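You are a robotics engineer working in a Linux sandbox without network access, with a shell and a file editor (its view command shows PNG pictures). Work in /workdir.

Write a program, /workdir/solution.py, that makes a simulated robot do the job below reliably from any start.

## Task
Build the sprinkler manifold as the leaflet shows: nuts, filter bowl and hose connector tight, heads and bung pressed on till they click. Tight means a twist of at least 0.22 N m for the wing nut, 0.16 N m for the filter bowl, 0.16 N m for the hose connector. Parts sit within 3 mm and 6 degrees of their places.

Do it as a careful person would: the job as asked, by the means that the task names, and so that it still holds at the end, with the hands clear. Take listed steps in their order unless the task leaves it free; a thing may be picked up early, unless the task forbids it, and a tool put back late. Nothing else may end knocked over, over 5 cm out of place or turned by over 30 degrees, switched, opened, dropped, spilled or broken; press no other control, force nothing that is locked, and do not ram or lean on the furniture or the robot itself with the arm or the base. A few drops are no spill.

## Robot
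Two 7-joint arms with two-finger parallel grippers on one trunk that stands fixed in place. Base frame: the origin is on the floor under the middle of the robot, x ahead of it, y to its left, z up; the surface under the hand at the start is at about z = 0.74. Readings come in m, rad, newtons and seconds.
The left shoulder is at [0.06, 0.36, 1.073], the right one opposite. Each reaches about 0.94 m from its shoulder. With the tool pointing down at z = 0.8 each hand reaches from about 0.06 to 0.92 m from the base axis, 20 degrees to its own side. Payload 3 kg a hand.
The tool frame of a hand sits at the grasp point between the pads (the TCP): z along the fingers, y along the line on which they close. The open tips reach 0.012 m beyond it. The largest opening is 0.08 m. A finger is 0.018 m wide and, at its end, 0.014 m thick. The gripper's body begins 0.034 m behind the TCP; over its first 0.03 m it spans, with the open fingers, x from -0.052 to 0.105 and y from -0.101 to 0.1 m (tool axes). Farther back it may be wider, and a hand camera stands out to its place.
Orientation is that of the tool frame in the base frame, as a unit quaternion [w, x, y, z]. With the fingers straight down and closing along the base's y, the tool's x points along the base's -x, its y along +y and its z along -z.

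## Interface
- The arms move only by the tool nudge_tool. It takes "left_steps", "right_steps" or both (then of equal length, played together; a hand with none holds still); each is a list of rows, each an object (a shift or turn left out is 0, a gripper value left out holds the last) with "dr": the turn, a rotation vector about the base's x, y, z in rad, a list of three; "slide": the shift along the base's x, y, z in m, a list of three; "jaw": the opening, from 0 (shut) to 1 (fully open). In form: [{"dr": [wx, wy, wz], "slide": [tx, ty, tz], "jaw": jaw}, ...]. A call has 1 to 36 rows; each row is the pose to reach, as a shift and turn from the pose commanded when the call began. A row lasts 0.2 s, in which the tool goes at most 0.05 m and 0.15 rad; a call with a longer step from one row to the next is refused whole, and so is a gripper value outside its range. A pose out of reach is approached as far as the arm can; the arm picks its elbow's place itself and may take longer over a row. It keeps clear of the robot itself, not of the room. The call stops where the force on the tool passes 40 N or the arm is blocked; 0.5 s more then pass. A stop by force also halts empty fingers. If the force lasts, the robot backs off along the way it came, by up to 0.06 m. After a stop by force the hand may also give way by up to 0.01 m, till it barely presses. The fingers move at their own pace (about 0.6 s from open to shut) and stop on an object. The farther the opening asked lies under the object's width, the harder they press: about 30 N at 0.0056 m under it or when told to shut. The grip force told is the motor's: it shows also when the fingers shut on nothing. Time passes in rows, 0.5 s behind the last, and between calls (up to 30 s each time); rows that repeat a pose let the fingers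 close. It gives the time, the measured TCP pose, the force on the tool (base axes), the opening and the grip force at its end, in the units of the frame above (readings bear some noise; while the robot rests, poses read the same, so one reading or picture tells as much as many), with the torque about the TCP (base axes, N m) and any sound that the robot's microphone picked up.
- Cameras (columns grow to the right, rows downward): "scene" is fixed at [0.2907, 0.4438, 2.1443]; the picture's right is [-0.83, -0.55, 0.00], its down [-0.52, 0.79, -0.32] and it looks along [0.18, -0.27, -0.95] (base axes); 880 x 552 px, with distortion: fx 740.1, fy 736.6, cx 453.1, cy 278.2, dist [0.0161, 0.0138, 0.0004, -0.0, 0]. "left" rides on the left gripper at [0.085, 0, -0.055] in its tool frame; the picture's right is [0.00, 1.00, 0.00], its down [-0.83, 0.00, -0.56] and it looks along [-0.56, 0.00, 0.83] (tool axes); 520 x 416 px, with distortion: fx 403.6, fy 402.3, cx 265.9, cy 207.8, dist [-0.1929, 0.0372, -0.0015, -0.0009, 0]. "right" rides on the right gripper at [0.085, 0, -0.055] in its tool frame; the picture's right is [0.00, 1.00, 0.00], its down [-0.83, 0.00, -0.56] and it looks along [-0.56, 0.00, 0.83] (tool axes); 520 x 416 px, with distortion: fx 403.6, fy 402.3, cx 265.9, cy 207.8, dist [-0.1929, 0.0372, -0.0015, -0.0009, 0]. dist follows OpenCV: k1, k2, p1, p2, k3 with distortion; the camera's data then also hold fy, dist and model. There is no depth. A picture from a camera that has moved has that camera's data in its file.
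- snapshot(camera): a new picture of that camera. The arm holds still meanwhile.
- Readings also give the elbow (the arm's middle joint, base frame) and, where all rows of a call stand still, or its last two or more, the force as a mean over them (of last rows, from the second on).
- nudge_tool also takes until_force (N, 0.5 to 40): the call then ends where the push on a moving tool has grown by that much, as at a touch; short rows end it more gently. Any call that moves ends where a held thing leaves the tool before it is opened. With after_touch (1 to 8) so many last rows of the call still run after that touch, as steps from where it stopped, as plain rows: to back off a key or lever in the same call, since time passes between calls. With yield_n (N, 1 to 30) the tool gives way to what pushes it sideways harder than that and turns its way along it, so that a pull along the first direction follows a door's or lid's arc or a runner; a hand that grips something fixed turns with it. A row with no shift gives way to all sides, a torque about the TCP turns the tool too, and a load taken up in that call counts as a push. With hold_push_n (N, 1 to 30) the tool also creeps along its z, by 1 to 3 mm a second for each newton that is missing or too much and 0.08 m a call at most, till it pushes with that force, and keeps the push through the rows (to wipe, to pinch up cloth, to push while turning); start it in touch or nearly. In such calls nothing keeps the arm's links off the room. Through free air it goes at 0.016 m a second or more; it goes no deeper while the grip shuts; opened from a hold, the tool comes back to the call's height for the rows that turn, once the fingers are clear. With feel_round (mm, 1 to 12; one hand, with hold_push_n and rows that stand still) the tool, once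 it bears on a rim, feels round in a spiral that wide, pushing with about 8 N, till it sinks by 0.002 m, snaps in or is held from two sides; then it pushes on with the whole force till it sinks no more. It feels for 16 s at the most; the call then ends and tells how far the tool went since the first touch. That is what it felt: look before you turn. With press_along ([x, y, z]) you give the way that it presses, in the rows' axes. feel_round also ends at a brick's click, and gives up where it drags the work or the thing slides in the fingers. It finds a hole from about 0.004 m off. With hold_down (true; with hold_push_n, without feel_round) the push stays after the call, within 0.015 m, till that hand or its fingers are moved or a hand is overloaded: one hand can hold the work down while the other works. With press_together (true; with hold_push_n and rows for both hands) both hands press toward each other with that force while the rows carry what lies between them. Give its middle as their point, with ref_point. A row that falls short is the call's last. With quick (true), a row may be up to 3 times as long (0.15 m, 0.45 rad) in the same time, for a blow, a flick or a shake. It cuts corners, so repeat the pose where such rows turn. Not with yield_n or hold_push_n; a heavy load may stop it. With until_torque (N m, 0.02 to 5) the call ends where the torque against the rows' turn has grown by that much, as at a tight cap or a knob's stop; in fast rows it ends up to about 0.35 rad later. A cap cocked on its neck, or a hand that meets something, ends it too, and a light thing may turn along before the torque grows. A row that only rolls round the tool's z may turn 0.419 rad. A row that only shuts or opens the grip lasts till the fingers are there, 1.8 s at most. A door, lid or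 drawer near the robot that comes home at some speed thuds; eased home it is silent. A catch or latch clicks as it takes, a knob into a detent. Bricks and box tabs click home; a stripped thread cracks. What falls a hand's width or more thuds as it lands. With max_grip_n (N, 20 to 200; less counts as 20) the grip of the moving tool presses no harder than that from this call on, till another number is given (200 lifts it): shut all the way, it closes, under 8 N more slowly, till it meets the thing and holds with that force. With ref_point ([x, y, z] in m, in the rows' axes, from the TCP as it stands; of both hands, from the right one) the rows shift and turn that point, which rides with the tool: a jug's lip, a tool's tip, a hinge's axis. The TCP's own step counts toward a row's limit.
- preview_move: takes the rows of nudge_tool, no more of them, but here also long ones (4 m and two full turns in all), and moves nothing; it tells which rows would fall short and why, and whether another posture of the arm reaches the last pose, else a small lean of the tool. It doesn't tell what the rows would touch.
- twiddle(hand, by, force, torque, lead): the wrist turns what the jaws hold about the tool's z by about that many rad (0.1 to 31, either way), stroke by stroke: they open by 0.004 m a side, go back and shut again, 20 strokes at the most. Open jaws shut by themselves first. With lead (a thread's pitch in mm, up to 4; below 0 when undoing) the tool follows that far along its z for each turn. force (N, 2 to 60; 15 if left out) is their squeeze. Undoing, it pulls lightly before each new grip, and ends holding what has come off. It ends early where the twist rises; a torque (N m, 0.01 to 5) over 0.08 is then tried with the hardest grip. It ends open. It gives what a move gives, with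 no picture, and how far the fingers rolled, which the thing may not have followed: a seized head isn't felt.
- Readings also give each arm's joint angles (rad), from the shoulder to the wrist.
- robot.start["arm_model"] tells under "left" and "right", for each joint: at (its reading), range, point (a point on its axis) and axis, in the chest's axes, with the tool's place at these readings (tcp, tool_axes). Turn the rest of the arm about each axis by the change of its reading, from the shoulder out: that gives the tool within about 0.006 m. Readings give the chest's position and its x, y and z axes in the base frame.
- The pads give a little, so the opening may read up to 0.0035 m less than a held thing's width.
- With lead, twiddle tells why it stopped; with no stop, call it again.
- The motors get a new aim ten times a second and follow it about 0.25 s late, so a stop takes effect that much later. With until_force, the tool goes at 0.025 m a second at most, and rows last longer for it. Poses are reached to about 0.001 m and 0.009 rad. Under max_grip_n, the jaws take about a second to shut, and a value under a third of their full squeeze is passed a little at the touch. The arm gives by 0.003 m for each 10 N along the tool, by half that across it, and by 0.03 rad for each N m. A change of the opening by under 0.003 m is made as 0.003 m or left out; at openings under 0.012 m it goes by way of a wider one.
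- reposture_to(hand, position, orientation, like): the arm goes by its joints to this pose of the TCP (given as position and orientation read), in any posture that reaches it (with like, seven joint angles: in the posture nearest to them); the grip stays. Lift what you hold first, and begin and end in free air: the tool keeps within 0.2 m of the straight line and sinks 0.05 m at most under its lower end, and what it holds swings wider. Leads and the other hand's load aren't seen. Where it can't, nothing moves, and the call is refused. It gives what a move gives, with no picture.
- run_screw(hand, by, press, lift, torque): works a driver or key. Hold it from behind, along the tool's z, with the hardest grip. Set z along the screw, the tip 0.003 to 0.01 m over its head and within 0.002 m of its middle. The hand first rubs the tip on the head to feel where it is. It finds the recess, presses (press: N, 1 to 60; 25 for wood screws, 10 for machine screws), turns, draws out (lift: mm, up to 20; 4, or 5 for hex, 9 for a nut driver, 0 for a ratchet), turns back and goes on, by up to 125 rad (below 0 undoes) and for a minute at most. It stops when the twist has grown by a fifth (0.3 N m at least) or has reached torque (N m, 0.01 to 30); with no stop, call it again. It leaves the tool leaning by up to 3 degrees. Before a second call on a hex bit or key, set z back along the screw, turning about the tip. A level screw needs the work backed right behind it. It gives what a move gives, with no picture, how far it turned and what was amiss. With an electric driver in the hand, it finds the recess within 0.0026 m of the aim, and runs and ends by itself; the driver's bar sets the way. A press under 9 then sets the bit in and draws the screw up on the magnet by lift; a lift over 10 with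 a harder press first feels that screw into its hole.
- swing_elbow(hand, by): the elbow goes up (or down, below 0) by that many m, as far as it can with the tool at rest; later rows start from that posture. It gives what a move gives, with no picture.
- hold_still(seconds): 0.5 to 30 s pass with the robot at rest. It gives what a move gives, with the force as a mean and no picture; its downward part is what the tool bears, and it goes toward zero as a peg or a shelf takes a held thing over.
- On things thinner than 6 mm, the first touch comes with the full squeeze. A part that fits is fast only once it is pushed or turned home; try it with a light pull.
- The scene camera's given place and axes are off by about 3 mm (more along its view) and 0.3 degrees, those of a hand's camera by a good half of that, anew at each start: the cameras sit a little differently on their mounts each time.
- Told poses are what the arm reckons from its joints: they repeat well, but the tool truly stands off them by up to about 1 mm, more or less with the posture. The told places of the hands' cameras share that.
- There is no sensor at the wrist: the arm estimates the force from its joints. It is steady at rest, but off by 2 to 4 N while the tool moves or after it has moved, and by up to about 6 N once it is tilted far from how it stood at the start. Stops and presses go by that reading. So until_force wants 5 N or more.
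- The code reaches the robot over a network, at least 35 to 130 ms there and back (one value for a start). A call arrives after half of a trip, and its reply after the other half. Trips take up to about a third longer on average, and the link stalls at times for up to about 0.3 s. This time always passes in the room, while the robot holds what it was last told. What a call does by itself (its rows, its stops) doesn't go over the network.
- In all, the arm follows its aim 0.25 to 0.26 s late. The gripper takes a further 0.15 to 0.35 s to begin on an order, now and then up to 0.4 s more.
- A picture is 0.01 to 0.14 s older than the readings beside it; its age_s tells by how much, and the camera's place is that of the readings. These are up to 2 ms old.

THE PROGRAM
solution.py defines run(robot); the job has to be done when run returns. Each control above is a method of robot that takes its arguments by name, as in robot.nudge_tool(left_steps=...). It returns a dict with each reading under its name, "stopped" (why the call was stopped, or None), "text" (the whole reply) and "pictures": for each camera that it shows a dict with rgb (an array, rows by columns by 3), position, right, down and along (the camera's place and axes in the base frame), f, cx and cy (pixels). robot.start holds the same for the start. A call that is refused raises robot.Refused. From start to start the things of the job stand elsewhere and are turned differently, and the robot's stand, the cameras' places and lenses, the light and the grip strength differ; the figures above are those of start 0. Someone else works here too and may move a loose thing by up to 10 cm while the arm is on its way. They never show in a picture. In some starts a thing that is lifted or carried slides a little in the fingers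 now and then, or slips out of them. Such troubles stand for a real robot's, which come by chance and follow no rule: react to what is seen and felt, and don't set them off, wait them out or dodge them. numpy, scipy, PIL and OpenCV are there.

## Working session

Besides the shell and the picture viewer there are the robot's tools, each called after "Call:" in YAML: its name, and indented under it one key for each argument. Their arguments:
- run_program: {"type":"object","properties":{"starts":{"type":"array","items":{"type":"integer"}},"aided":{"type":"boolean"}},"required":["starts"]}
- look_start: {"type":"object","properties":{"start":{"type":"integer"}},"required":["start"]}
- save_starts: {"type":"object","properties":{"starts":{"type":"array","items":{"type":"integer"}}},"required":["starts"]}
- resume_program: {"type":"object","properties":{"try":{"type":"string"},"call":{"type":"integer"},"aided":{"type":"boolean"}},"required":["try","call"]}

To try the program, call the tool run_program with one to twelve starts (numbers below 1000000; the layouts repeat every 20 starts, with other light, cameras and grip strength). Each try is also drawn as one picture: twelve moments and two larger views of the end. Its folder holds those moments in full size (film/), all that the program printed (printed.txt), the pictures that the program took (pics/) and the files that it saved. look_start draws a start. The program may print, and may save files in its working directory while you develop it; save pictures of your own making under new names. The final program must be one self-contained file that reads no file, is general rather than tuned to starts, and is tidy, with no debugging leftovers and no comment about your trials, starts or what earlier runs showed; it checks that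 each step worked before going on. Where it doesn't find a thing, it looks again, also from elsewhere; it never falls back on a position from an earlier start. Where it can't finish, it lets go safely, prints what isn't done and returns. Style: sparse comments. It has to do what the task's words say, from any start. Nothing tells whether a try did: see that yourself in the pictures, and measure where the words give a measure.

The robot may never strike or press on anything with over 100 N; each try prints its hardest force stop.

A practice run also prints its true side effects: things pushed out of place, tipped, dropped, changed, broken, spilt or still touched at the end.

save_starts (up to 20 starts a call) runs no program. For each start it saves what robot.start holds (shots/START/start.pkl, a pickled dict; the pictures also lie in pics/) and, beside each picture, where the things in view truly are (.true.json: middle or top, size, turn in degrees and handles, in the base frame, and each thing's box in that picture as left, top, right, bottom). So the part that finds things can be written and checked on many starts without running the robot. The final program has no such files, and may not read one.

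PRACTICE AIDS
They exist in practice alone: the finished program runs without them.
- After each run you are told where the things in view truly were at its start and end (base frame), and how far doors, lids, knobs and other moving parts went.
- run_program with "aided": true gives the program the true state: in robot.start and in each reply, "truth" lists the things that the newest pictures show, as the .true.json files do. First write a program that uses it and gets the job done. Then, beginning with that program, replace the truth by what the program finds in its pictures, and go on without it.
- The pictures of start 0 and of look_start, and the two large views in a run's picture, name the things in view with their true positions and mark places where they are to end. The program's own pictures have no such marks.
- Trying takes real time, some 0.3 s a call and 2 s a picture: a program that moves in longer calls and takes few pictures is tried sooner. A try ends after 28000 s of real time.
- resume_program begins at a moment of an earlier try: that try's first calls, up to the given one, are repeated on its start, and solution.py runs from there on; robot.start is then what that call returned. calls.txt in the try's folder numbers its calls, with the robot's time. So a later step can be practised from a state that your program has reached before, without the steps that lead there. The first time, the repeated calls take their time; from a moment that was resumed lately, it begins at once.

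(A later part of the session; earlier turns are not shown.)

```bash
cd /workdir && cat src/d_find.py src/e_bench.py
```

```text
# ---------------------------------------------------------------- finding things

def colour_classes(rgb, mat):
    """Sorts pixels by their tint and lightness against the mat's."""
    tone = np.log(rgb / mat)
    light, red, blue = tone[..., 1], tone[..., 0] - tone[..., 1], tone[..., 2] - tone[..., 1]
    plain = (blue < 0.33) & (np.abs(red) < 0.22)
    neutral, dull = plain & (blue - red > 0.075), plain & (blue - red > -0.12)
    orange = (red > 0.27) & (blue < -0.2) & (red - blue > 0.58)
    around = cv2.medianBlur(np.uint8(np.clip(128 + 100 * light[::4, ::4], 0, 255)), 25)
    shaded = dull & (light < cv2.resize(around / 100 - 1.28, light.shape[::-1]) - 0.22)
    return dict(red=(red > 0.38) & (red + blue > 0.4), green=(red < -0.22) & (blue < -0.1),
                blue=(red < -0.15) & (blue > 0.33), orange=orange,
                yellow=(red + blue < -0.1) & (np.abs(red) < 0.24),
                brown=(red + 0.7 * blue > 0.08) & (red < 0.42) & (light < -0.25) & ~orange,
                wood=(red > 0.06) & (red < 0.3) & (blue < 0),
                black=(dull & (light < -0.85)) | (neutral & (light < -0.7)),
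                pale=(neutral | (shaded & (blue - red > 0.035))) & (light > -1.0),
                doubtful=(neutral | (shaded & (blue - red > -0.05))) & (light > -1.0))


MISTAKEN_FOR = dict(pale=("pale", "black", "brown", "blue"), black=("pale", "black", "brown", "wood"),
                    brown=("wood", "orange", "red"), wood=("brown", "orange"))


class Clues:
    """What a picture says of where a thing of some colour may be, given the things that are known."""

    def __init__(self, shot, colour, known):
        self.shot = shot
        blind = shot.draw(shot.blinds, 3) | ~shot.bench
        similar = MISTAKEN_FOR.get(colour, ())
        self.mine = shot.colours[colour] & ~blind & ~shot.draw([t for t in known if t.colour in (None, *similar)], 2)
        self.other = ~(self.mine | blind | shot.draw(known, 2) | (shot.colours["doubtful"] & bool(similar)))

    def window(self, thing, spare):
        """The thing's outline in a window round it, and the picture's clues there."""
        pixels = self.shot.project(thing.pose(thing.shape.corners))
        border = int(spare * np.ptp(pixels, axis=0).min()) + 2
        low, high = pixels.min(0).astype(int) - border, pixels.max(0).astype(int) + border + 1
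        clues = np.zeros((2, *(high - low)[::-1]), bool)
        (left, top), (right, bottom) = np.clip([low, high], 0, self.shot.size)
        if left < right and top < bottom:
            for copy, whole in zip(clues, (self.mine, self.other)):
                copy[top - low[1]:bottom - low[1], left - low[0]:right - low[0]] = whole[top:bottom, left:right]
        return self.shot.draw([thing], 0, low, high - low), *clues, border

    def count(self, thing):
        """Pixels of its colour and of others within its outline, of its colour just outside, and in all."""
        if not self.shot.faces(thing):
            return np.zeros(4)
        inside, mine, other, border = self.window(thing, 0.25)
        near = cv2.dilate(inside.astype(np.uint8), np.ones((2 * border - 1,) * 2, np.uint8)) > 0
        return np.array([(inside & mine).sum(), (inside & other).sum(), (near & ~inside & mine).sum(), inside.sum()])

    def slide(self, thing):
        """Shifts a thing to where its outline covers the most of its colour; also tells how much that is."""
        inside, mine, other, border = self.window(thing, 0.6)
        pattern = inside[border:-border, border:-border].astype(np.float32)
        votes = cv2.matchTemplate(mine.astype(np.float32) - other, pattern, cv2.TM_CCORR)
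        shifts = np.stack(np.meshgrid(*[np.arange(-border, border + 1)] * 2), -1).reshape(-1, 2)
        shift = shifts[np.argmax(votes.ravel() - 0.02 * norm(shifts))]
        goal = self.shot.ground(self.shot.project(thing.centre) + shift, thing.centre[2])
        return votes.max(), thing.at(thing.pose.shifted(goal - thing.centre))

    def blobs(self, thing):
        """The middles of patches of its colour that are about as large as the thing."""
        _, _, stats, middles = cv2.connectedComponentsWithStats(self.mine.astype(np.uint8))
        areas, middles = stats[1:, 4], middles[1:]
        distance = norm(self.shot.ground(middles, MAT_Z + 0.02) - self.shot.pose.p) if len(areas) else 0
        areas = areas * (distance / self.shot.K[0, 0]) ** 2
        a, b, c = np.sort(np.ptp(thing.shape.corners, axis=0))
        fitting = (areas > 0.2 * a * b) & (areas < 4 * b * c)
        return [(self, pixel, self.shot.ground(pixel, MAT_Z + 0.015)) for pixel in middles[fitting]]

    def cut(self, pixel):
        """How far out a pixel lies, where things are more likely cut off."""
        return np.abs(pixel / self.shot.size - (0.5, 0.42)).max()


def overlap(thing, clues):
    """How well outline and colour agree, and the largest share of the thing that a picture shows."""
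    counts = np.array([c.count(thing) for c in clues])
    shares = counts / np.maximum(counts[:, 3:], 1)
    hit, missed, beside, _ = shares.sum(0)
    return hit / (hit + missed + beside + 0.05), (shares[:, 0] + shares[:, 1]).max()


def resting(thing, R, centre, support):
    z = support - ((thing.shape.corners - thing.shape.middle) @ R[2]).min()
    return thing.at(Pose(np.array([*centre[:2], z]) - R @ thing.shape.middle, R))


def settled(part):
    """A part as it comes to rest on the mat."""
    tilt = 0 if part.pose.tilt < 45 else 180 if part.pose.tilt > 145 else part.lying
    return resting(part, attitude(part.pose.yaw, tilt), part.centre, MAT_Z)


def rests(thing):
    """The attitudes in which a thing may lie about."""
    if not isinstance(thing, Part):
        return attitude(range(-118, -60, 4), 0)
    if thing.shape is PIPE:
        return attitude(range(0, 360, 5), 0)
    ends = (0,) if thing.shape is SCREEN or thing.name.endswith("riser") else (0, 180)
    ways = [attitude([0] if thing.round else range(0, 180, 15), tilt) for tilt in ends]
    ways.append(attitude(range(0, 360, 15), thing.lying))
    if thing.shape is NUT:
        ways += [ways[-1] @ about_z(20), ways[-1] @ about_z(-20), attitude(range(0, 360, 15), 121)]
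    return np.vstack(ways)


def refit(thing, shots, others, slide=3, spin=6, reach=(6, 3, 3), lift=0):
    """Fits the level place and the yaw of a resting thing, and how far a wing nut has rolled."""
    turning = thing.pose.tilt % 179.9 > 1 or not getattr(thing, "round", False)
    twists = freedom((slide, slide, 0), (0, 0, spin * turning))
    if thing.shape is NUT and abs(thing.pose.tilt - 90) < 1:
        twists = np.vstack([twists, freedom(spin=(0, 0, spin), axes=thing.pose.R)])
    pose, score = fit(thing, shots, np.vstack([twists, freedom((0, 0, lift))]), others, reach)
    return thing.at(pose), score


def candidates(thing, clues, known, supports, near):
    """Scored guesses for a thing, one for each patch of its colour."""
    found, spent = [], []
    for c, pixel, place in sorted((blob for c in clues for blob in c.blobs(thing)), key=lambda blob: blob[0].cut(blob[1])):
        if near is not None and norm((place - near)[:2]) > 0.035 + thing.shape.radius:
            continue
        if any(c.shot.draw([guess], 3)[int(pixel[1]), int(pixel[0])] for guess in spent):
            continue
        guesses = []
        for R in rests(thing):
            rough = resting(thing, R, place, MAT_Z)
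            rough = resting(thing, R, c.shot.ground(pixel, rough.centre[2]), MAT_Z)
            for support in supports(rough, 0.025):
                centre = c.shot.ground(pixel, rough.centre[2] + support - MAT_Z)
                guesses.append(c.slide(resting(thing, R, centre, support)))
        guesses.sort(key=lambda pair: -pair[0])
        guesses = [c.slide(guess)[1] for rank, (_, guess) in enumerate(guesses) if rank < 14 or
                   (guess.pose.tilt % 179.9 < 1 and getattr(thing, "round", False))]
        guesses = [guess for guess in guesses if np.isclose(supports(guess, 0.006), guess.bottom, atol=MM).any()]
        guesses = sorted(((overlap(guess, clues)[0], guess) for guess in guesses), key=lambda pair: -pair[0])
        tried, scored = [], []
        for agreement, guess in guesses:
            if len(tried) < 5 and agreement > max(0.33, guesses[0][0] - 0.25) and not any(alike(guess, t) for t in tried):
                tried.append(guess)
                scored.append(judged(guess, clues, known))
        if scored:
            found.append(max(scored, key=lambda pair: pair[0]))
            spent += [found[-1][1]] * bool(found[-1][0] > 0.5)
    return found


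def judged(guess, clues, known, **options):
    guess, edges = refit(guess, [c.shot for c in clues if c.shot.faces(guess)], known, **options)
    agreement, shown = overlap(guess, clues)
    return (agreement + edges) / 2 * min(1, shown / 0.6), guess


def alike(a, b):
    period = 180 if a.shape is NUT and a.pose.tilt % 179.9 < 1 else 360
    return (abs(a.centre[2] - b.centre[2]) < MM and norm(a.pose.R[2] - b.pose.R[2]) < 0.05
            and abs(wrap(a.pose.yaw - b.pose.yaw, period)) < np.degrees(0.011 / a.shape.radius))


# ---------------------------------------------------------------- what is known of the bench

class Bench:
    def __init__(self):
        self.slab = Thing("slab", SLAB, None, "pale")
        self.block = Thing("riser block", BLOCK, None, "wood")
        self.frame = Pose([0.72, 0, MAT_Z], about_z(-90))
        self.parts = parts_in_order()
        self.pipe = self.parts[0]
        self.tints = {}

    def things(self, *but):
        things = [self.slab, self.block, *self.parts]
        if self.slab.pose:
            things.append(Thing("leaflet", LEAFLET, self.frame))
        return [thing for thing in things if thing.pose and thing.name not in [other.name for other in but]]

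    def obstacles(self, *but):
        return self.things(*but) + [Thing("mat", MAT, self.frame), Thing("table", TABLE, self.frame)]

    def loose(self):
        return [part for part in self.parts if not part.mounted]

    def under(self, head):
        return next(part for part in self.parts if part.name.endswith("riser") and part.seat[0] == head.seat[0])

    def goal(self, part):
        base = self.slab.pose * Pose([0, 0, SLAB_TOP * MM])
        if part.shape is PIPE:
            return base
        if part.shape is HEAD and self.under(part).mounted:
            foot = self.under(part).pose(part.seat - self.under(part).seat)
        else:
            foot = (base if part.shape is NUT else self.pipe.pose)(part.seat)
        return Pose(foot, about_z(base.yaw + 90))

    def see(self, camera, shot):
        """Adds colour classes to a shot, with the mat as the reference."""
        grid = np.stack(np.meshgrid(*[np.arange(1.5, n, 4) for n in shot.size]), -1)
        u, v, _ = cv2.resize(self.frame.inverse()(shot.ground(grid, TABLE_Z)), shot.size).transpose(2, 0, 1)
        shot.bench = (np.abs(u) < 0.62) & (v > (-0.208 if self.slab.pose else -0.3)) & (v < 0.45)
        soft = cv2.GaussianBlur(shot.rgb.astype(np.float32), (0, 0), 0.8) + 8
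        bare = soft[(np.abs(u) < 0.43) & (np.abs(v) < 0.18) & ~shot.draw(self.things() + shot.blinds, 5)][::5]
        if camera in self.tints:
            bare = bare[np.ptp(np.log(bare / self.tints[camera]), axis=1) < 0.09]
        else:
            bare = bare[bare[:, 1] >= np.median(bare[:, 1])]
        if len(bare) > 500 or camera not in self.tints:
            self.tints[camera] = np.median(bare[bare[:, 1] >= np.percentile(bare[:, 1], 20)], axis=0)
        shot.colours = colour_classes(soft, self.tints[camera])
        return shot

    def astray(self, shots):
        """Loose parts that the shots should show but don't."""
        gone = []
        for part in (part for part in self.loose() if part.pose):
            views = [shot.shows(part, self.things(part)) for shot in shots if shot.faces(part)]
            views = [colour for colour, visible in views if visible > 0.7]
            if views and min(views) < 0.15:
                gone.append(part)
                note("  astray", part.name, views)  #DEV
        return gone

    def strangers(self, shots, near):
        """Whether the shots agree that something unknown lies near a place."""
        places = []
        for shot in shots:
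            odd = np.any([shot.colours[part.colour] for part in self.parts[1:]], axis=0) & shot.bench
            odd &= ~shot.draw(self.things() + shot.blinds, 9)
            _, _, stats, middles = cv2.connectedComponentsWithStats(cv2.erode(odd.astype(np.uint8), np.ones((3, 3))))
            for area, place in zip(stats[1:, 4], shot.ground(middles, MAT_Z + 0.01)[1:]):
                if area * (norm(place - shot.pose.p) / shot.K[0, 0]) ** 2 > 110e-6 and norm(place - near) < 0.13:
                    places.append(place)
        if places: note("  strangers", self.frame.inverse()(places) * 1000)  #DEV
        return bool(places)

    def supports(self, thing, doubt):
        """Heights on which a thing may rest, when its place is known to within some doubt."""
        if not isinstance(thing, Part):
            return [MAT_Z]
        sunk = thing.name.endswith("riser") and thing.pose.tilt < 1
        heights = []
        for pose, half, top in ((self.block.pose, (0.085, 0.025), 6 if sunk else 24),
                                (self.slab.pose, (0.17, 0.055), SLAB_TOP), (self.frame, (0.45, 1), 0)):
            beyond = (np.abs(pose.inverse()(thing.centre)[:2]) - half).max() if pose else 1
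            if beyond < doubt:
                heights.append(MAT_Z + top * MM)
            if beyond < -doubt:
                return heights
        return heights + [TABLE_Z]

    def find(self, wanted, shots, least=0.5):
        """Places the wanted things that the shots show, the surest first."""
        for bar in (0.7, 0.62, least):
            missing = [thing for thing in wanted if not thing.pose]
            guesses, taken = [], []
            for shape, colour in dict.fromkeys((thing.shape, thing.colour) for thing in missing):
                kin = [thing for thing in missing if thing.shape is shape and thing.colour == colour]
                guesses += [(score, guess, kin) for score, guess in self.guesses(kin[0], shots)]
            for score, guess, kin in sorted(guesses, key=lambda entry: -entry[0]):
                free = [thing for thing in kin if not thing.pose]
                if score > (bar if taken else least) and free and not any(same_patch(guess, t, shots) for t in taken):
                    free[0].pose = guess.pose
                    free[0].score = score  #DEV
                    taken.append(free[0])
            if not taken:
                break

    def guesses(self, thing, shots, near=None):
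        known = self.things(thing)
        clues = [Clues(shot, thing.colour, known) for shot in shots]
        found = candidates(thing, clues, known, self.supports, near)
        if thing.name.endswith("riser") and self.block.pose:
            for hole in self.block.pose([(x, 0, 6 * MM) for x in (-0.06, 0, 0.06)]):
                if near is None or norm((hole - near)[:2]) < 0.03:
                    found.append(judged(thing.at(Pose(hole)), clues, known))
        return sorted(found, key=lambda pair: -pair[0])


def same_patch(a, b, shots):
    if norm(a.centre - b.centre) > a.shape.radius + b.shape.radius + 0.03:
        return False
    masks = [(shot.draw([a]), shot.draw([b])) for shot in shots if shot.faces(a) and shot.faces(b)]
    return bool(masks) and min((m & n).sum() / max(1, min(m.sum(), n.sum())) for m, n in masks) > 0.45
```

```bash
cd /workdir && cat src/f_room.py src/g_arm.py
```

```text
# ---------------------------------------------------------------- room for the hand

class Relief:
    """Heights of things round a place, widened by each of some margins (mm)."""

    def __init__(self, things, centre, half=0.2, cell=MM, margins=(1, 2, 3, 5, 8)):
        self.origin, self.cell = np.array(centre[:2]) - half, cell
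        count = int(2 * half / cell)
        top = np.zeros((count, count), np.float32)
        for thing in things:
            for piece, planes in zip(thing.shape.pieces, thing.shape.planes):
                cells = (thing.pose(piece)[:, :2] - self.origin) / cell
                (i, j), (k, m) = np.clip([cells.min(0) - 1, cells.max(0) + 2], 0, count).astype(int)
                xy = np.stack(np.mgrid[i:k, j:m], -1) * cell + self.origin
                normals = planes[:, :3] @ thing.pose.R.T
                side = xy @ normals[:, :2].T + planes[:, 3] - normals @ thing.pose.p - norm(normals[:, :2]) * cell / 2
                rise = np.where(np.abs(normals[:, 2]) < 1e-6, 1e-6, normals[:, 2])
                upper, lower = (-side / rise)[..., rise > 0].min(-1), (-side / rise)[..., rise < 0].max(-1)
                upper = np.minimum(upper, thing.pose(piece)[:, 2].max())
                top[i:k, j:m] = np.maximum(top[i:k, j:m], np.where(upper >= lower, upper, 0))
        self.tops = {}
        for margin in margins:
            width = 2 * round(margin * MM / cell) + 1
            self.tops[margin] = cv2.dilate(top, cv2.getStructuringElement(cv2.MORPH_ELLIPSE, (width, width)))

    def gaps(self, points, margin):
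        cells = ((points[..., :2] - self.origin) / self.cell + 0.5).astype(int).clip(0, len(self.tops[margin]) - 1)
        return (points[..., 2] - self.tops[margin][cells[..., 0], cells[..., 1]]).min(-1)

    def room(self, points, rise):
        """For each cloud of points the widest margin it keeps sideways; rise is the share kept below."""
        room, left = np.zeros(len(points)), np.arange(len(points))
        for margin in self.tops:
            left = left[self.gaps(points[left], margin) > (0.6 + rise * margin) * MM]
            room[left] = margin
        return room


def overall_relief(things):
    return Relief(things, (0.7, 0), 0.8, 4 * MM, (12, 32, 64))


def placed(points, stances):
    axes = tool_axes(stances).transpose(0, 2, 1).astype(np.float32)
    return points.astype(np.float32) @ axes + stances[:, None, :3].astype(np.float32)


def finger_skin(opening):
    return np.vstack([finger.pose(FINGER.skin) for finger in fingers(Pose(), opening)])


def pad_point(pitch, rise):
    """The middle of a pad at a height over its lowest corner, in the tool frame."""
    sin, cos = np.sin(np.radians(abs(pitch))) + 1e-6, np.cos(np.radians(pitch))
    rise = min(rise / MM, 9 * (sin + cos)) + 0.01
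    inset = (min(18, rise / sin) + max(0, (rise - 18 * cos) / sin)) / 2
    return np.array([np.copysign(9 - inset, pitch) if inset < 9 else 0, 0, 12 - (rise - inset * sin) / cos]) * MM


# ---------------------------------------------------------------- arms

def stance_of(pose, near_yaw):
    lean = unit(pose.axis[:2]) * np.degrees(np.arccos(np.clip(-pose.R[2, 2], -1, 1)))
    upright = turn(np.radians([-lean[1], lean[0], 0])) @ pose.R
    return np.array([*pose.p, near_yaw + wrap(heading(upright[:, 1]) - 90 - near_yaw), *lean])


class Arm:
    def __init__(self, robot, side):
        self.robot, self.side = robot, side
        self.sign = 1 if side == "left" else -1
        model = robot.start["arm_model"][side]
        chest = Pose(robot.start["chest position"], np.array(robot.start["chest axes"]).T)
        self.q0, self.limits = np.array(model["at"]), np.array(model["range"])
        self.points, self.axes = chest(model["point"]), unit(np.array(model["axis"]) @ chest.R.T)
        self.home = chest * Pose(model["tcp"], np.array(model["tool_axes"]).T)
        self.shoulder = self.points[0]
        self.mount = Pose()
        self.part = self.hold = self.grasp = None
        self.touching = self.parked = False
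        self.read(robot.start)
        self.at, self.doubt = stance_of(self.pose, 0), 1.0

    def read(self, reply):
        w, x, y, z = reply[self.side + "_orientation"]
        self.pose = Pose(reply[self.side + "_position"], Rotation.from_quat([x, y, z, w]).as_matrix())
        self.opening = reply[self.side + "_opening"]
        self.force = np.array(reply[self.side + "_force"])
        self.torque = np.array(reply[self.side + "_ft_torque"])
        self.elbow = np.array(reply[self.side + "_elbow"])
        self.stopped = reply["stopped"] or ""
        self.snapped = any(sound in str(reply.get("heard", "")) for sound in ("snap", "click"))
        self.reply = reply  #DEV
        if reply.get("heard"): note("   heard", reply["heard"], reply["t"])  #DEV

    @property
    def load(self):
        return [self.part.at(self.pose * self.hold)] if self.part else []

    def bearing(self, p):
        return heading(np.asarray(p) - self.shoulder)

    def yaws(self, p, step, through=0.0):
        """The yaws within the wrist's range at a place."""
        middle = self.bearing(p) - 45 * self.sign
        yaws = through + step * np.arange(-720 // step, 720 // step)
        return yaws[np.abs(yaws - middle) < 165]

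    def forward(self, q):
        n = len(q)
        R, t = np.tile(np.eye(3), (n, 1, 1)), np.zeros((n, 3))
        points, axes = np.zeros((n, 7, 3)), np.zeros((n, 7, 3))
        for j in range(7):
            points[:, j], axes[:, j] = R @ self.points[j] + t, R @ self.axes[j]
            R = R @ turn(np.outer(q[:, j] - self.q0[j], self.axes[j]))
            t = points[:, j] - R @ self.points[j]
        return R @ self.home.p + t, R @ self.home.R, points, axes

    def postures(self, stances):
        """How strained the elbow-up posture is for each stance (over 1: unusable), and points in the wrist."""
        p, goal = stances[:, :3], tool_axes(stances)
        swing = self.bearing(p - 0.2 * goal[:, :, 2])
        q = np.tile([0.0, 0.5, 0.0, 1.7, 0.0, 0.9, 0.0], (len(p), 1))
        q[:, 0] = np.radians(swing) * self.axes[0, 2]
        q[:, 6] = np.radians(stances[:, 3] - swing) * np.sign(self.axes[6, 2])
        ease = np.array([1, 1, 0.15, 1, 1, 1, 1])
        for _ in range(20):
            tcp, R, points, axes = self.forward(q)
            error = np.hstack([p - tcp, 0.2 * rotvec(goal @ R.transpose(0, 2, 1))])
            J = np.concatenate([np.cross(axes, tcp[:, None] - points), 0.2 * axes], 2) * ease[:, None]
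            step = (J @ np.linalg.solve(J.transpose(0, 2, 1) @ J + 2e-4 * np.eye(6), error[..., None]))[..., 0] * ease
            q += step / np.maximum(1, np.abs(step).max(1, keepdims=True) / 0.4)
            q[:, 3] = np.maximum(q[:, 3], 0.55)
        margin = np.minimum(q - self.limits[:, 0], self.limits[:, 1] - q).min(1)
        strain = np.max([norm(error) / MM, (0.5 - margin) / 0.36, (1.0 - q[:, 3]) / 0.3,
                         (0.75 - q[:, 5]) / 0.4, (np.abs(q[:, 4]) - 1.0) / 0.6], axis=0)
        wrist = points[:, 5]
        self.q = q  #DEV
        return strain, np.stack([p - 0.2 * goal[:, :, 2], wrist + 0.05 * axes[:, 5], wrist - 0.05 * axes[:, 5],
                                 0.7 * wrist + 0.3 * points[:, 3]], 1)

    def send(self, path, jaw=None, **options):
        """Rows count from the commanded pose, which is tracked here and corrected by the readings."""
        turns = rotvec(tool_axes(path) @ tool_axes(self.at).T)
        rows = [{"slide": (s[:3] - self.at[:3]).tolist(), "dr": dr.tolist()} for s, dr in zip(path, turns)]
        if jaw is not None:
            rows[0]["jaw"] = float(np.clip(jaw / 0.08, 0, 1))
        self.parked = False
        self.read(self.robot.nudge_tool(**{self.side + "_steps": rows}, **options))
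        nearest = path[np.argmin(np.abs(wrap(path[:, 3] - stance_of(self.pose, 0)[3])) + 0.001 * -np.arange(len(path)))]
        measured = stance_of(self.pose, nearest[3])
        error = measured - path[-1]
        if not self.stopped and not self.touching and (norm(error[:3]) > 0.008 or norm(error[3:]) > 4):
            self.stopped = "it fell short"
        if self.stopped or "hold_push_n" in options:
            self.at, self.doubt = measured, 1.0
        else:
            share = 0 if self.touching else self.doubt / (self.doubt + 1)
            self.at, self.doubt = path[-1] + share * error, self.doubt * (1 - share) + 0.03
        if "left the tool" in self.stopped and self.part:
            raise Trouble(f"the {self.part.name} slipped out of the hand")

    def move(self, *stations, jaw=None, step=0.03, angle=7.5, **options):
        """Goes through the stations; returns whether a touch or a twist that was asked for stopped it."""
        path = between([self.at, *stations], step, angle)
        for first in range(0, len(path), 36):
            rows = path[first:first + 36]
            self.send(rows, jaw, **options)
            if self.stopped == "it fell short" and len(between([self.at, rows[-1]], 0.005, 3)) < 6:
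                self.send(between([self.at, rows[-1]], 0.005, 3), **options)
            if "asked" in self.stopped:
                return True
            if self.stopped:
                note("  STOP", self.reply["text"][:300], self.at, rows[-1])  #DEV
                raise Trouble(f"the {self.side} arm was stopped: {self.stopped}")
        return False

    def rise(self, by, **options):
        return self.move(moved(self.at, by * UP), **options)

    def roll(self, yaw):
        self.move(np.r_[self.at[:3], yaw, self.at[4:]], angle=20)

    def jaws(self, opening, **options):
        self.send(self.at[None], opening, **options)

    def let_go(self, opening):
        self.part = self.hold = None
        self.jaws(opening)
        self.touching = False
```

```bash
cd /workdir && cat src/h_plan.py
```

```text
# ---------------------------------------------------------------- planning

PITCHES = (0, 10, 20, 30, 33, 35, 38, 41, 45, 50, -10, -20, -30, -38, -42, -45, -48, -51, -55)
GOOD_ENOUGH = 1.6


@dataclass
class Grasp:
    arm: Arm
    stance: np.ndarray
    hold: Pose
    point: np.ndarray
    width: float
    merit: float

    @property
    def endwise(self):
        return abs(self.hold.axis[1]) > 0.5

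    def pitches_for(self, tilt):
        """The tool's pitches at which the held part has a tilt."""
        if self.endwise:
            return [self.stance[4:] @ level(self.stance[3])[:2]] * bool(tilt > 45)
        upright = np.degrees(np.arctan2(-self.hold.axis[0], -self.hold.axis[2]))
        return [pitch for pitch in {wrap(upright + tilt), wrap(upright - tilt)} if -60.5 < pitch < 56]


@dataclass
class Move:
    grasp: Grasp
    place: np.ndarray
    merit: float
    final: bool = False

    @property
    def landing(self):
        return tool_pose(self.place) * self.grasp.hold


class Planner:
    """Chooses hands and stances for one part among the things that stand about."""

    def __init__(self, bench, arms, part, absent=(), added=()):
        self.bench, self.arms, self.part = bench, arms, part
        self.things = bench.obstacles(part, *absent) + list(added)
        self.overall = overall_relief(self.things)
        self.reliefs = {}

    def relief(self, point):
        key = tuple(np.round(point[:2] / 0.06))
        if key not in self.reliefs:
            self.reliefs[key] = Relief(self.things, np.array(key) * 0.06, 0.22)
        return self.reliefs[key]

    def merits(self, arm, stances, opening):
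        """Higher with more room, less lean and less strain; minus infinity where a stance will not do."""
        merits = np.full(len(stances), -np.inf)
        relief = self.relief(stances[0])
        left = np.flatnonzero(norm(stances[:, :3] - 0.2 * tool_axes(stances)[:, :, 2] - arm.shoulder) < 0.83)
        room = np.full(len(left), 8.0)
        for cloud, rise in ((finger_skin(opening), 0), (HAND.skin, 0.4)):
            if len(left):
                room = np.minimum(room, relief.room(placed(cloud, stances[left]), rise))
                left, room = left[room > 0], room[room > 0]
        if len(left):
            strain, wrist = arm.postures(stances[left])
            clear = (self.overall.gaps(wrist, 32) > 0.06) & (self.overall.gaps(wrist, 64) > 0.035)
            askew = np.abs(stances[left, 3] - arm.bearing(stances[0, :3]))
            merit = 5 - 5 / room - norm(stances[left, 4:]) / 25 - strain - askew / 250
            merits[left] = np.where(clear & (strain < 1), merit, -np.inf)
        return merits

    def best(self, arm, groups, opening):
        """The best stance of each group, with its merit."""
        merits = np.split(self.merits(arm, np.vstack(groups), opening), np.cumsum([len(g) for g in groups])[:-1])
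        return [(m.max(), group[m.argmax()]) for group, m in zip(groups, merits)]

    def grasps(self, pose):
        part = self.part.at(pose)
        lying = 1 < pose.tilt < 179
        height, width = part.side_grip if lying else part.grip
        point = part.handle([0, 0, height])
        rise = min(9 * MM if pose.tilt > 1 else part.rise, pose(point)[2] - part.bottom - 1.4 * MM)
        ways = [(point, width, rise, 0, (0,) if part.toppled else PITCHES)]
        if part.shape is NUT and pose.tilt < 1:
            ways.append((np.array([0, 0, 6 * MM]), 14.6 * MM, 4.4 * MM, 90, (0, 10, 20, -10, -20)))
        if lying and part.round and part.shape.height < 0.068:
            middle = np.array([0, 0, part.shape.height / 2])
            ways += [(middle, part.shape.height, min(9 * MM, pose(middle)[2] - floor - 1.6 * MM), 90, (0, 15, 30, -15, -30))
                     for floor in {round(part.bottom, 3), max(MAT_Z, round(part.bottom, 3))}]
        found = []
        for arm in self.arms:
            for point, width, rise, across, pitches in ways:
                yaws = arm.yaws(pose(point), 15 if part.round and not lying else 180, (pose * part.handle).yaw + across)
                groups = [reaching(pose(point) + max(0, MM - rise) * UP, pad_point(pitch, max(rise, MM)), yaws, pitch)
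                          for pitch in pitches]
                if lying:
                    groups = [s[None] for group in groups for s in group]
                found += [Grasp(arm, s, tool_pose(s).inverse() * pose, point, width, merit - across / 60)
                          for merit, s in self.best(arm, groups, width + 9 * MM) if np.isfinite(merit)]
        return found

    def placing(self, grasps, contact, tilts, yaw, final=False):
        """The best move that brings a part's grip point to contact(grasp, pitch), or None."""
        moves = []
        for arm in self.arms:
            options = []
            for g, tilt in ((g, tilt) for g in grasps if g.arm is arm for tilt in tilts):
                for pitch in g.pitches_for(tilt):
                    point = contact(g, pitch)
                    through = 0 if yaw is None else yaw - (tool_pose(stance(point, 0, pitch)) * g.hold).yaw
                    yaws = arm.yaws(point, 360 if yaw is not None else 15 if final else 30, through)
                    if len(yaws) and not (final and abs(pitch) > self.part.pitch):
                        options.append((g, (tilt ** 2 - tilts[0] ** 2) / (20 * tilts[-1] + 1), reaching(point, g.hold(g.point), yaws, pitch)))
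            if options:
                best = self.best(arm, [option[2] for option in options], max(g.width for g, *_ in options) + 6 * MM)
                moves += [Move(g, s, merit + g.merit - cost, final)
                          for (g, cost, _), (merit, s) in zip(options, best) if np.isfinite(merit)]
        return max(moves, key=lambda move: move.merit, default=None)

    def mounting(self, grasps):
        goal = self.bench.goal(self.part)
        return self.placing(grasps, lambda g, _: goal(g.point), [0], goal.yaw if self.part.shape is PIPE else None, True)

    def setting_down(self, grasps, spot, tilt, yaw=None):
        def contact(g, pitch):
            up = (tool_axes(stance(spot, 0, pitch)) @ g.hold.R)[2]
            return np.array([*spot[:2], MAT_Z - ((self.part.shape.corners - g.point) @ up).min()])

        raised = tilt == 0 and self.part.slack and (tool_pose(grasps[0].stance) * grasps[0].hold).tilt > 45
        move = self.placing(grasps, contact, np.array([0.3, 0.7, 1]) * self.part.slack if raised else [tilt], yaw)
        if move and self.relief(spot).gaps(move.landing(self.part.shape.skin) + 2 * MM * UP, 8) > 0:
            return move

    def spots(self, toward):
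        """Free places on the mat, the handiest first."""
        frame = self.bench.frame
        spots = [(u, v, 0) for u in np.arange(-0.36, 0.37, 0.06) for v in (-0.125, -0.152, -0.175)]
        spots += [(side * u, v, 0) for side in (-1, 1) for u in (0.26, 0.36) for v in (-0.06, 0.02, 0.1)]
        spots = frame(spots)
        free = [self.overall.gaps(spots[:, None] + MM * UP, margin) > 0 for margin in (32, 64)]
        edge = frame.inverse()(spots)[:, 1] < -0.16
        cost = norm((spots - toward)[:, :2]) + 0.1 * ~free[1] + 0.1 * edge
        return spots[[k for k in np.argsort(cost) if free[0][k]]]

    def next_move(self, pose, may_shift=True):
        """Mounts the part if one grasp will do; otherwise sets it down so that it gets closer to that."""
        part, grasps = self.part, self.grasps(pose)
        goal = self.bench.goal(part)
        best = self.mounting(grasps)
        if part.shape is PIPE:
            aims = [(0, goal.yaw)] * may_shift
        elif pose.tilt < 1:
            aims = [(0, None)] * may_shift
        elif pose.tilt < 179:
            aims = [(0, None)] + [(part.lying, self.bench.frame.yaw - 90 + by) for by in (0, 45, -45, 90, -90)] * may_shift
        else:
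            aims = [(90, None)]
        spots = self.spots((pose.p + 2 * goal.p) * [1, 0.6, 1] / 3 - [0.1, 0, 0])
        for tilt, yaw in aims:
            if not grasps or (best and best.merit > GOOD_ENOUGH):
                break
            moves = []
            for spot in spots[:24 if yaw is None or tilt == 0 else 6]:
                moves += filter(None, [self.setting_down(grasps, spot, tilt, yaw)])
                if len(moves) > 2 and max(move.merit for move in moves) > GOOD_ENOUGH + 2:
                    break
            for move in sorted(moves, key=lambda move: -move.merit)[:3]:
                if not best or best.merit < min(move.merit, GOOD_ENOUGH):
                    following = self.next_move(settled(part.at(move.landing)).pose, bool(pose.tilt > 179))
                    move.merit = min(move.merit, following.merit - 0.5) if following else -np.inf
                    if following and (not best or move.merit > best.merit):
                        best = move
        return best

    def clearings(self, away_from):
        """Moves that take the part out of the way, upright if it can be."""
        grasps = self.grasps(self.part.pose)
        spots = [spot for spot in self.spots(self.part.centre)
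                 if norm((spot - away_from)[:, :2]).min() > 0.17 and norm(spot - self.part.centre) > 0.06]
        for tilt in dict.fromkeys((0, self.part.pose.tilt)) if grasps else ():
            for spot in spots[:16]:
                move = self.setting_down(grasps, spot, tilt)
                if move and move.merit > GOOD_ENOUGH - 1:
                    yield move

    def stroke(self, options, opening, wanted):
        """The best range of yaws for turning: options give the arm and a function from yaws to stances."""
        found = []
        for arm, stances in options:
            yaws = arm.yaws(stances(np.zeros(1))[0, :3], 5)
            merits = self.merits(arm, stances(yaws), opening)
            for first in np.flatnonzero(np.isfinite(merits)):
                worst = np.minimum.accumulate(merits[first:])
                span = yaws[first:] - yaws[first]
                worth = np.where((span >= wanted[0]) & (span <= wanted[1]), worst + 1.5 * np.log(span + 1), -np.inf)
                found.append((worth.max(), arm, stances, yaws[first + worth.argmax()], yaws[first]))
        best = max(found, key=lambda entry: entry[0], default=(-np.inf,))
        return best[1:] if np.isfinite(best[0]) else None

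    def gripping_stroke(self):
        part = self.part
        height, width, rise = (np.array([20, 31, 4.5]) * MM) if part.shape is CONNECTOR else (*part.grip, part.rise)
        contact = self.bench.goal(part)([0, 0, height])
        options = [(arm, partial(reaching, contact, pad_point(pitch, rise), pitch=pitch))
                   for arm in self.arms for pitch in (0, 10, 20, 30, 40, -10, -20, -30, -40)]
        stroke = self.stroke(options, width + 7 * MM, (25, 150))
        return stroke and (*stroke, width)

    def fork_stroke(self):
        """Turning a wing nut between the finger tips, which lean in under the pipe's ports."""
        contact = self.bench.goal(self.part)([0, 0, FORK_HEIGHT + 2 * MM])
        leans = (10, 19, 24) if self.part.seat[0] < 0 else (19, 24)

        def stances(yaws, lean):
            s = stance(contact, yaws)
            s[..., 4:] = lean * level(self.bench.pipe.pose.yaw + 90)[:2]
            s[..., :3] -= tool_axes(s) @ [0, 0, 10 * MM]
            return s

        return self.stroke([(arm, partial(stances, lean=lean)) for arm in self.arms for lean in leans], FORK_GAP, (210, 210))

    def pressing(self):
        top = self.bench.goal(self.part)([0, 0, self.part.shape.height])
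        found = [(*self.best(arm, [reaching(top, pad_point(pitch, 0), arm.yaws(top, 15), pitch)], 0)[0], arm)
                 for arm in self.arms for pitch in (0, 12, 24, 36, -12, -24, -36)]
        merit, s, arm = max(found, key=lambda entry: entry[0])
        return (arm, s) if np.isfinite(merit) else None


def bulk(opening, *more):
    return thinned(np.vstack([HAND.skin, finger_skin(opening), *more]), 10 * MM)


def route(arm, goal, things, opening):
    """Stations to a goal: straight up, across just over what stands about, and straight down."""
    relief = overall_relief(things)
    cloud = np.vstack([bulk(arm.opening), bulk(opening), *(arm.hold(part.shape.skin) for part in arm.load)])
    clearance = 0.018 if arm.part else 0.035
    start = arm.at
    middle = (start + goal) / 2 * [1, 1, 1, 1, 0, 0]
    hub = np.r_[arm.shoulder[:2] + 0.62 * level(arm.bearing(middle[:3]))[:2], middle[2:]]
    early, late = np.r_[start[:3], goal[3:]], np.r_[goal[:3], start[3:]]
    options = []
    for via in ([], [middle], [late], [early], [start * [1, 1, 1, 1, 0, 0], goal * [1, 1, 1, 1, 0, 0]], [hub]):
        path = np.vstack([start, between([start, *via, goal], 0.02 if arm.part else 0.035, 7.4)])
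        need = path[:, 2] - relief.gaps(placed(cloud, path), 12) + clearance
        wrist = arm.postures(path)[1]
        need = np.maximum(need, path[:, 2] + np.maximum(0.07 - relief.gaps(wrist, 32), 0.045 - relief.gaps(wrist, 64)))
        need[[0, -1]] = np.maximum(need[[0, -1]], path[[0, -1], 2])
        steps = np.arange(len(path))
        path[:, 2] = (need - 0.02 * np.maximum(np.abs(steps[:, None] - steps) - 2, 0)).max(1)
        strain = np.minimum(arm.postures(path)[0], 3)
        options.append((np.maximum(strain - max(1, strain[0], strain[-1]), 0).sum(), path))
        if options[-1][0] == 0:
            break
    path = min(options, key=lambda option: option[0])[1]
    return [path[0], *path, path[-1], goal]


def viewpoint(arms, thing, things, yaws, distances=(0.19, 0.23, 0.28, 0.34, 0.42)):
    """The arm and stance that show a thing best from about one of the yaws."""
    relief, cloud = overall_relief([thing, *things]), bulk(0.08)
    distance, yaw, pitch = (a.ravel() for a in np.meshgrid(distances, yaws, (-12, 0, 12, 24, 36)))
    stances = stance(thing.centre, yaw, pitch)
    axes = tool_axes(stances)
    stances[:, :3] -= axes @ CAMERA_AT + distance[:, None] * (axes @ CAMERA_ALONG)
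    cost = distance * 12 + np.abs(pitch + 6) / 25 + np.abs(yaw - yaws[0]) / 90
    cost[relief.gaps(placed(cloud, stances), 12) < 0.03] = np.inf
    sample = thing.pose(thinned(thing.shape.skin, thing.shape.radius / 2))
    near = [other for other in things if norm(other.centre - thing.centre) < 0.12 + other.shape.radius]
    options = []
    for arm in arms:
        strain, wrist = arm.postures(stances)
        total = np.where((strain < 1) & (relief.gaps(wrist, 64) > 0.06), cost + strain + 0.5 * arm.parked, np.inf)
        for k in np.argsort(total)[:25]:
            hidden = covered(sample, tool_pose(stances[k])(CAMERA_AT), near, -MM).mean()
            options.append((total[k] + 5 * hidden, arm, stances[k]))
    total, arm, s = min(options, key=lambda option: option[0])
    return (arm, s) if np.isfinite(total) else None
```

```bash
cd /workdir && sed -n 1,270p src/i_job.py
```

```text
# ---------------------------------------------------------------- the job

class Job:
    def __init__(self, robot):
        self.robot, self.bench = robot, Bench()
        self.arms = [Arm(robot, side) for side in ("left", "right")]

    def planner(self, part, *absent):
        return Planner(self.bench, self.arms, part, absent)

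    # ---- moving and looking

    def travel(self, arm, goal, opening=None):
        for other in self.arms:
            if other is not arm:
                self.park(other)
        self.cross(arm, goal, opening)

    def cross(self, arm, goal, opening=None):
        things = self.bench.obstacles(*arm.load)
        stations = route(arm, goal, things, arm.opening if opening is None else opening)
        if opening is not None and stations[0][2] > arm.at[2] + 0.005 and arm.at[2] < MAT_Z + 0.2:
            arm.move(stations[0])
        arm.move(*stations, jaw=opening, step=0.03 if arm.part else 0.045)

    def park(self, arm):
        if not arm.parked:
            self.cross(arm, stance([0.5, 0.48 * arm.sign, 1.1], 0))
            arm.parked = True

    def look(self, arm):
        picture = self.robot.snapshot(camera=arm.side)["pictures"][arm.side]
        shot = Shot(picture, arm.mount, fingers(arm.pose, arm.opening))
        self.keep(arm, picture)  #DEV
        return self.bench.see(arm.side, shot)

    def look_down(self, arm, point, distance, yaw):
        for pitch in (-10, 0, 10, 20, 30):
            s = stance(point, yaw, pitch)
            s[:3] -= tool_axes(s) @ (CAMERA_AT + distance * CAMERA_ALONG)
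            if arm.postures(s[None])[0][0] < 1:
                break
        if self.bench.slab.pose:
            self.travel(arm, s, 0.08)
        else:
            arm.move(s)
        return self.look(arm)

    def look_at(self, thing, yaws, **options):
        view = viewpoint(self.arms, thing, self.bench.obstacles(thing), yaws, **options)
        if not view:
            raise Trouble(f"no view of the {thing.name}")
        self.travel(*view, 0.08)
        return self.look(view[0])

    def overview(self, arm, places=((0.17, -0.04), (0.4, -0.03))):
        frame = self.bench.frame
        return [self.look_down(arm, frame([-arm.sign * u, v, 0]), 0.44, frame.yaw + 90) for u, v in places]

    def begin(self):
        bench = self.bench
        for distance, spread in ((0.55, 0.2), (0.62, 0.12), (0.5, 0.3)):
            shots = [self.look_down(arm, [0.68, spread * arm.sign, MAT_Z], distance, -12 * arm.sign) for arm in self.arms]
            bench.find([bench.slab], shots)
            if bench.slab.pose:
                bench.frame = bench.slab.pose
                bench.find([bench.pipe], [bench.see(arm.side, shot) for arm, shot in zip(self.arms, shots)])
                if bench.pipe.pose:
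                    break
        else:
            raise Trouble("the slab and the pipe were not found")
        shots = []
        for arm in self.arms[::-1]:
            self.calibrate(arm)
            shots += self.overview(arm)
        bench.find([bench.block], shots)
        self.survey(shots)

    def calibrate(self, arm):
        bench = self.bench
        middle = bench.frame([-0.03 * arm.sign, -0.14, 0.175])
        middle[:2] -= unit(middle - arm.shoulder)[:2] * max(0, norm((middle - arm.shoulder)[:2]) - 0.76)
        for _ in range(3):
            shots = []
            for yaw in (-70, 70, 0):
                self.travel(arm, stance(middle, yaw * arm.sign))
                shots.append(self.look(arm))
            for thing in (bench.slab, bench.pipe):
                thing.pose = refit(thing, shots, bench.things(thing), 4, 1.5, (14, 6, 3))[0].pose
            mount, score = calibrate(shots, [bench.pipe, bench.slab], [], Pose())
            note(" calib", arm.side, mount.p * 1000, score)  #DEV
            if score > 0.4:
                arm.mount, bench.frame = mount, bench.slab.pose
                return
            bench.pipe.pose = None
            self.search([bench.pipe])
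        raise Trouble(f"the {arm.side} camera could not be checked")

    def survey(self, shots=None):
        """Looks the whole mat over and finds anew what is not where it was."""
        bench = self.bench
        shots = shots or [shot for arm in sorted(self.arms, key=lambda arm: arm.parked) for shot in self.overview(arm)]
        for part in bench.astray(shots):
            part.pose = None
        bench.find(bench.loose(), shots)
        note(" survey: missing", [p.name for p in bench.loose() if not p.pose], "weak", [(p.name, round(float(p.score), 2)) for p in bench.loose() if p.pose and getattr(p, "score", 1) < 0.62])  #DEV

    def search(self, wanted):
        for places in (((0.17, -0.04), (0.4, -0.03)), ((0.02, -0.1), (0.25, -0.15)), ((0.05, 0.05), (0.3, 0.12), (0.52, 0))):
            shots = [shot for arm in sorted(self.arms, key=lambda arm: arm.parked) for shot in self.overview(arm, places)]
            self.survey(shots)
            if all(thing.pose for thing in wanted):
                return
        raise Trouble(f"the {wanted[0].name} was not found")

    def inspect(self, part):
        """Makes sure from close by where a loose part is and how it lies."""
        bench, ahead = self.bench, self.bench.frame.yaw + 90
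        if not part.pose:
            self.search([part])
        options = dict(distances=(0.3, 0.36, 0.42)) if part.shape.radius > 0.05 else {}
        shots = [self.look_at(part, ahead + side * np.array([35, 15, 60, 85]), **options) for side in (1, -1)]
        guesses = bench.guesses(part, shots, part.centre)
        note(" inspect", part.name, [(round(float(s), 2), round(g.pose.tilt), round(g.pose.yaw), (bench.frame.inverse()(g.centre) * 1000).round().tolist()) for s, g in guesses[:2]])  #DEV
        guesses = [guess for score, guess in guesses if score > max(0.52, guesses[0][0] - 0.1)]
        if not guesses:
            part.pose = None
            raise Trouble(f"the {part.name} is not where it was")
        part.pose = min(guesses, key=lambda guess: norm(guess.centre - part.centre)).pose
        if bench.astray(shots) or bench.strangers(shots, part.centre):
            self.survey()
            if not part.pose:
                raise Trouble(f"the {part.name} was moved")

    def track(self, arm, shots):
        """Follows the slab, and the pipe on it, which may have shifted a little."""
        bench = self.bench
        lead = bench.pipe if bench.pipe.mounted else bench.slab
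        others = bench.things(lead, *arm.load) + arm.load
        pose, score = fit(lead, shots, freedom((1.5, 1.5, 0), (0, 0, 0.5)), others, (10, 4, 3))
        if score < 0.4:
            pose, score = fit(lead, shots, freedom((6, 6, 0), (0, 0, 2)), others, (40, 12, 4, 3))
        if score < 0.35:
            raise Trouble(f"the {lead.name} is not where it was")
        change = pose * lead.pose.inverse()
        if norm(pose.p - lead.pose.p) > MM or score < 0.5: note("  track", score, (pose.p - lead.pose.p) * 1000, pose.yaw - lead.pose.yaw)  #DEV
        for thing in (bench.slab, *(part for part in bench.parts if part.mounted)):
            thing.pose = change * thing.pose

    # ---- picking and placing

    def pick(self, part, move):
        grasp, arm, bench = move.grasp, move.grasp.arm, self.bench
        note(" move", part.name, arm.side, *["%d/%d" % (s[3], round(s[4:] @ level(s[3])[:2])) for s in (grasp.stance, move.place)], move.merit, move.final, round(move.landing.tilt))  #DEV
        self.travel(arm, moved(grasp.stance, (0.04 + part.shape.height * (part.pose.tilt < 1) - grasp.point[2] * (part.pose.tilt < 1)) * UP), grasp.width + 9 * MM)
        shot = self.look(arm)
        others = bench.things(part)
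        seen, score = refit(part, [shot], others, 1, 2, (12, 4, 3), 0.6)
        note("  hover", score, shot.shows(seen, others), (seen.centre - part.centre) * 1000)  #DEV
        if score < 0.3 or shot.shows(seen, others)[0] < 0.15 or norm(seen.centre - part.centre) > 0.006:
            raise Trouble(f"the {part.name} is not where it was")
        s = moved(grasp.stance, seen.pose(grasp.point) - part.pose(grasp.point))
        s = reaching(seen.pose(grasp.point), tool_pose(s).inverse()(seen.pose(grasp.point)),
                     s[3] + wrap(seen.pose.yaw - part.pose.yaw), s[4:] @ level(s[3])[:2])
        part.pose = seen.pose
        arm.move(np.r_[s[:2], arm.at[2], s[3:]])
        if arm.move(s, step=0.005, until_force=11) and arm.at[2] > s[2] + 0.002:
            raise Trouble(f"the hand met something over the {part.name}")
        if part.toppled:
            arm.rise(-0.006, step=0.001, until_force=6)
        arm.touching = True
        arm.jaws(26 * MM if part.shape is GROMMET and not grasp.endwise else 0, max_grip_n=22 if part.shape is SCREEN else 45)
        if not -0.0045 < arm.opening - grasp.width < 0.003:
            raise Trouble(f"the {part.name} is not in the grip ({arm.opening / MM:.1f} mm)")
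        hold = arm.pose.inverse() * part.pose
        hold = hold.shifted([0, -hold(grasp.point)[1], 0])
        part.pose = refit(part.at(arm.pose * hold), [self.look(arm)], others, 0.5, 0.3, (6, 3, 3), 0.3)[0].pose
        arm.part, arm.hold, arm.grasp, arm.touching = part, arm.pose.inverse() * part.pose, grasp, False
        note("  picked", score, arm.opening * 1000, (arm.hold.p - grasp.hold.p) * 1000)  #DEV

    def check_hold(self, arm, shot):
        """Sees whether the held part has slid in the fingers."""
        part, = arm.load
        others = self.bench.things(part)
        steady = fit(part, [shot], freedom((0.4, 0.4, 0.3), (0.2, 0.4, 0.2), arm.pose.R), others, (3, 3))
        loose = freedom((3, 0, 3), (0, 5, 0), arm.pose.R)
        slid = fit(part, [shot], np.vstack([loose, freedom((0, 0.4, 0), (0, 0, 0), arm.pose.R)]), others, (20, 8, 3, 3))
        pose, score = slid if slid[1] > steady[1] + 0.04 else steady
        note("  hold", steady[1], (steady[0].p - part.pose.p) @ arm.pose.R * 1000, slid[1], (slid[0].p - part.pose.p) @ arm.pose.R * 1000, np.degrees(rotvec(slid[0].R @ part.pose.R.T) @ arm.pose.R)[1], shot.shows(part.at(pose), others))  #DEV
        if score < 0.35 or shot.shows(part.at(pose), others)[0] < 0.12:
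            raise Trouble(f"the {part.name} does not sit right in the hand")
        arm.hold = arm.pose.inverse() * pose

    def set_down(self, arm, place):
        part = arm.part
        self.travel(arm, moved(place, 0.014 * UP))
        touched = arm.move(moved(place, -0.008 * UP), step=0.0015, until_force=6)
        pose = arm.pose * arm.hold
        note("  set down", touched, (part.at(pose).bottom - MAT_Z) * 1000)  #DEV
        arm.let_go(arm.grasp.width + 7 * MM)
        part.pose = settled(part.at(pose)).pose
        arm.rise(0.04)

    def over_seat(self, arm, height):
        """The stance that holds the part upright, its foot at a height over its seat."""
        goal, held = self.bench.goal(arm.part), arm.pose * arm.hold
        right = np.cross(held.axis, UP) if held.tilt > 1.5 else np.zeros(3)
        if arm.part.shape is PIPE:
            right = right + np.radians(wrap(goal.yaw - held.yaw)) * UP
        R = turn(right) @ (arm.pose.R if right.any() else tool_axes(arm.at))
        point = [0, LUG_Y * MM, 0] if arm.part.shape is PIPE else np.zeros(3)
        return stance_of(Pose(goal(point) + height * UP - R @ arm.hold(point), R), arm.at[3])

    def sight(self, part, shot, load):
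        """Looks closely at the stud or the riser that a part goes onto."""
        bench = self.bench
        if part.shape is NUT:
            stud = Thing("stud", STUD, bench.goal(part))
            pose, score = fit(stud, [shot], freedom((0.7, 0.7, 0)), bench.things(bench.slab, part) + load)
            note("  stud", score, (pose.p - stud.pose.p) * 1000)  #DEV
            bench.slab.pose = bench.slab.pose.shifted((pose.p - stud.pose.p) * (score > 0.4))
        elif part.shape is HEAD:
            riser = bench.under(part)
            lean = freedom(spin=(1.5, 1.5, 0))
            lean[:, :3] = np.cross(lean[:, 3:], riser.centre - riser.pose([0, 0, 0.012]))
            pose, score = fit(riser, [shot], lean, bench.things(riser, part) + load, (12, 4, 3))
            note("  riser", score, pose.axis * 57.3)  #DEV
            riser.pose = pose if score > 0.3 else riser.pose

    def insert(self, arm, place):
        part, bench = arm.part, self.bench
        rim = part.rim - part.seat[2]
        self.travel(arm, moved(place, (rim + 0.012) * UP))
        for _ in range(3):
            shot = self.look(arm)
            self.check_hold(arm, shot)
            self.track(arm, [shot])
            self.sight(part, shot, arm.load)
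            s = self.over_seat(arm, rim + 0.004)
            far = norm((s - arm.at)[:2]) > 0.003 or norm((s - arm.at)[3:]) > 3
            arm.move(moved(s, 0.008 * UP), *[s] * (not far), step=0.004)
            if not far:
                break
        arm.touching = True
        note("  lag", (arm.pose.p - s[:3]) * 1000)  #DEV
        start, arm.at[:2] = s, arm.pose.p[:2]

        def depth():
            return (arm.pose * arm.hold).p[2] - bench.goal(part).p[2]

        forces = [7] + [force for force in (13, 20, 27, 34) if force <= part.push and (force < 15 or part.shape is not GROMMET)]
        for offset in [(0, 0)] + [radius * level(a)[:2] for radius in (1.2 * MM, 2.4 * MM) for a in range(0, 360, 60)]:
            arm.move(moved(start, [*offset, 0]))
            for force in forces:
                arm.move(moved(start, [*offset, -rim - 0.01 - force * 0.0006]), step=0.001, until_force=force)
                note("  push", force, depth() * 1000, (arm.pose.p - start[:3])[:2] * 1000, np.array(offset) * 1000, arm.force)  #DEV
                if arm.snapped or (force >= 20 and depth() > rim - 0.0025):
                    break
            if depth() < rim - 0.0025 or part.shape is BOWL:
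                break
            arm.rise(0.005)
        else:
            raise Trouble(f"the {part.name} does not go in")
        part.pose, part.mounted, part.clicked = arm.pose * arm.hold, True, arm.snapped
        arm.let_go(arm.grasp.width + 6 * MM)
        arm.rise(0.035)
        return arm

    def choose(self, part):
        """Among parts that are alike, gives this one the place of the handiest."""
```

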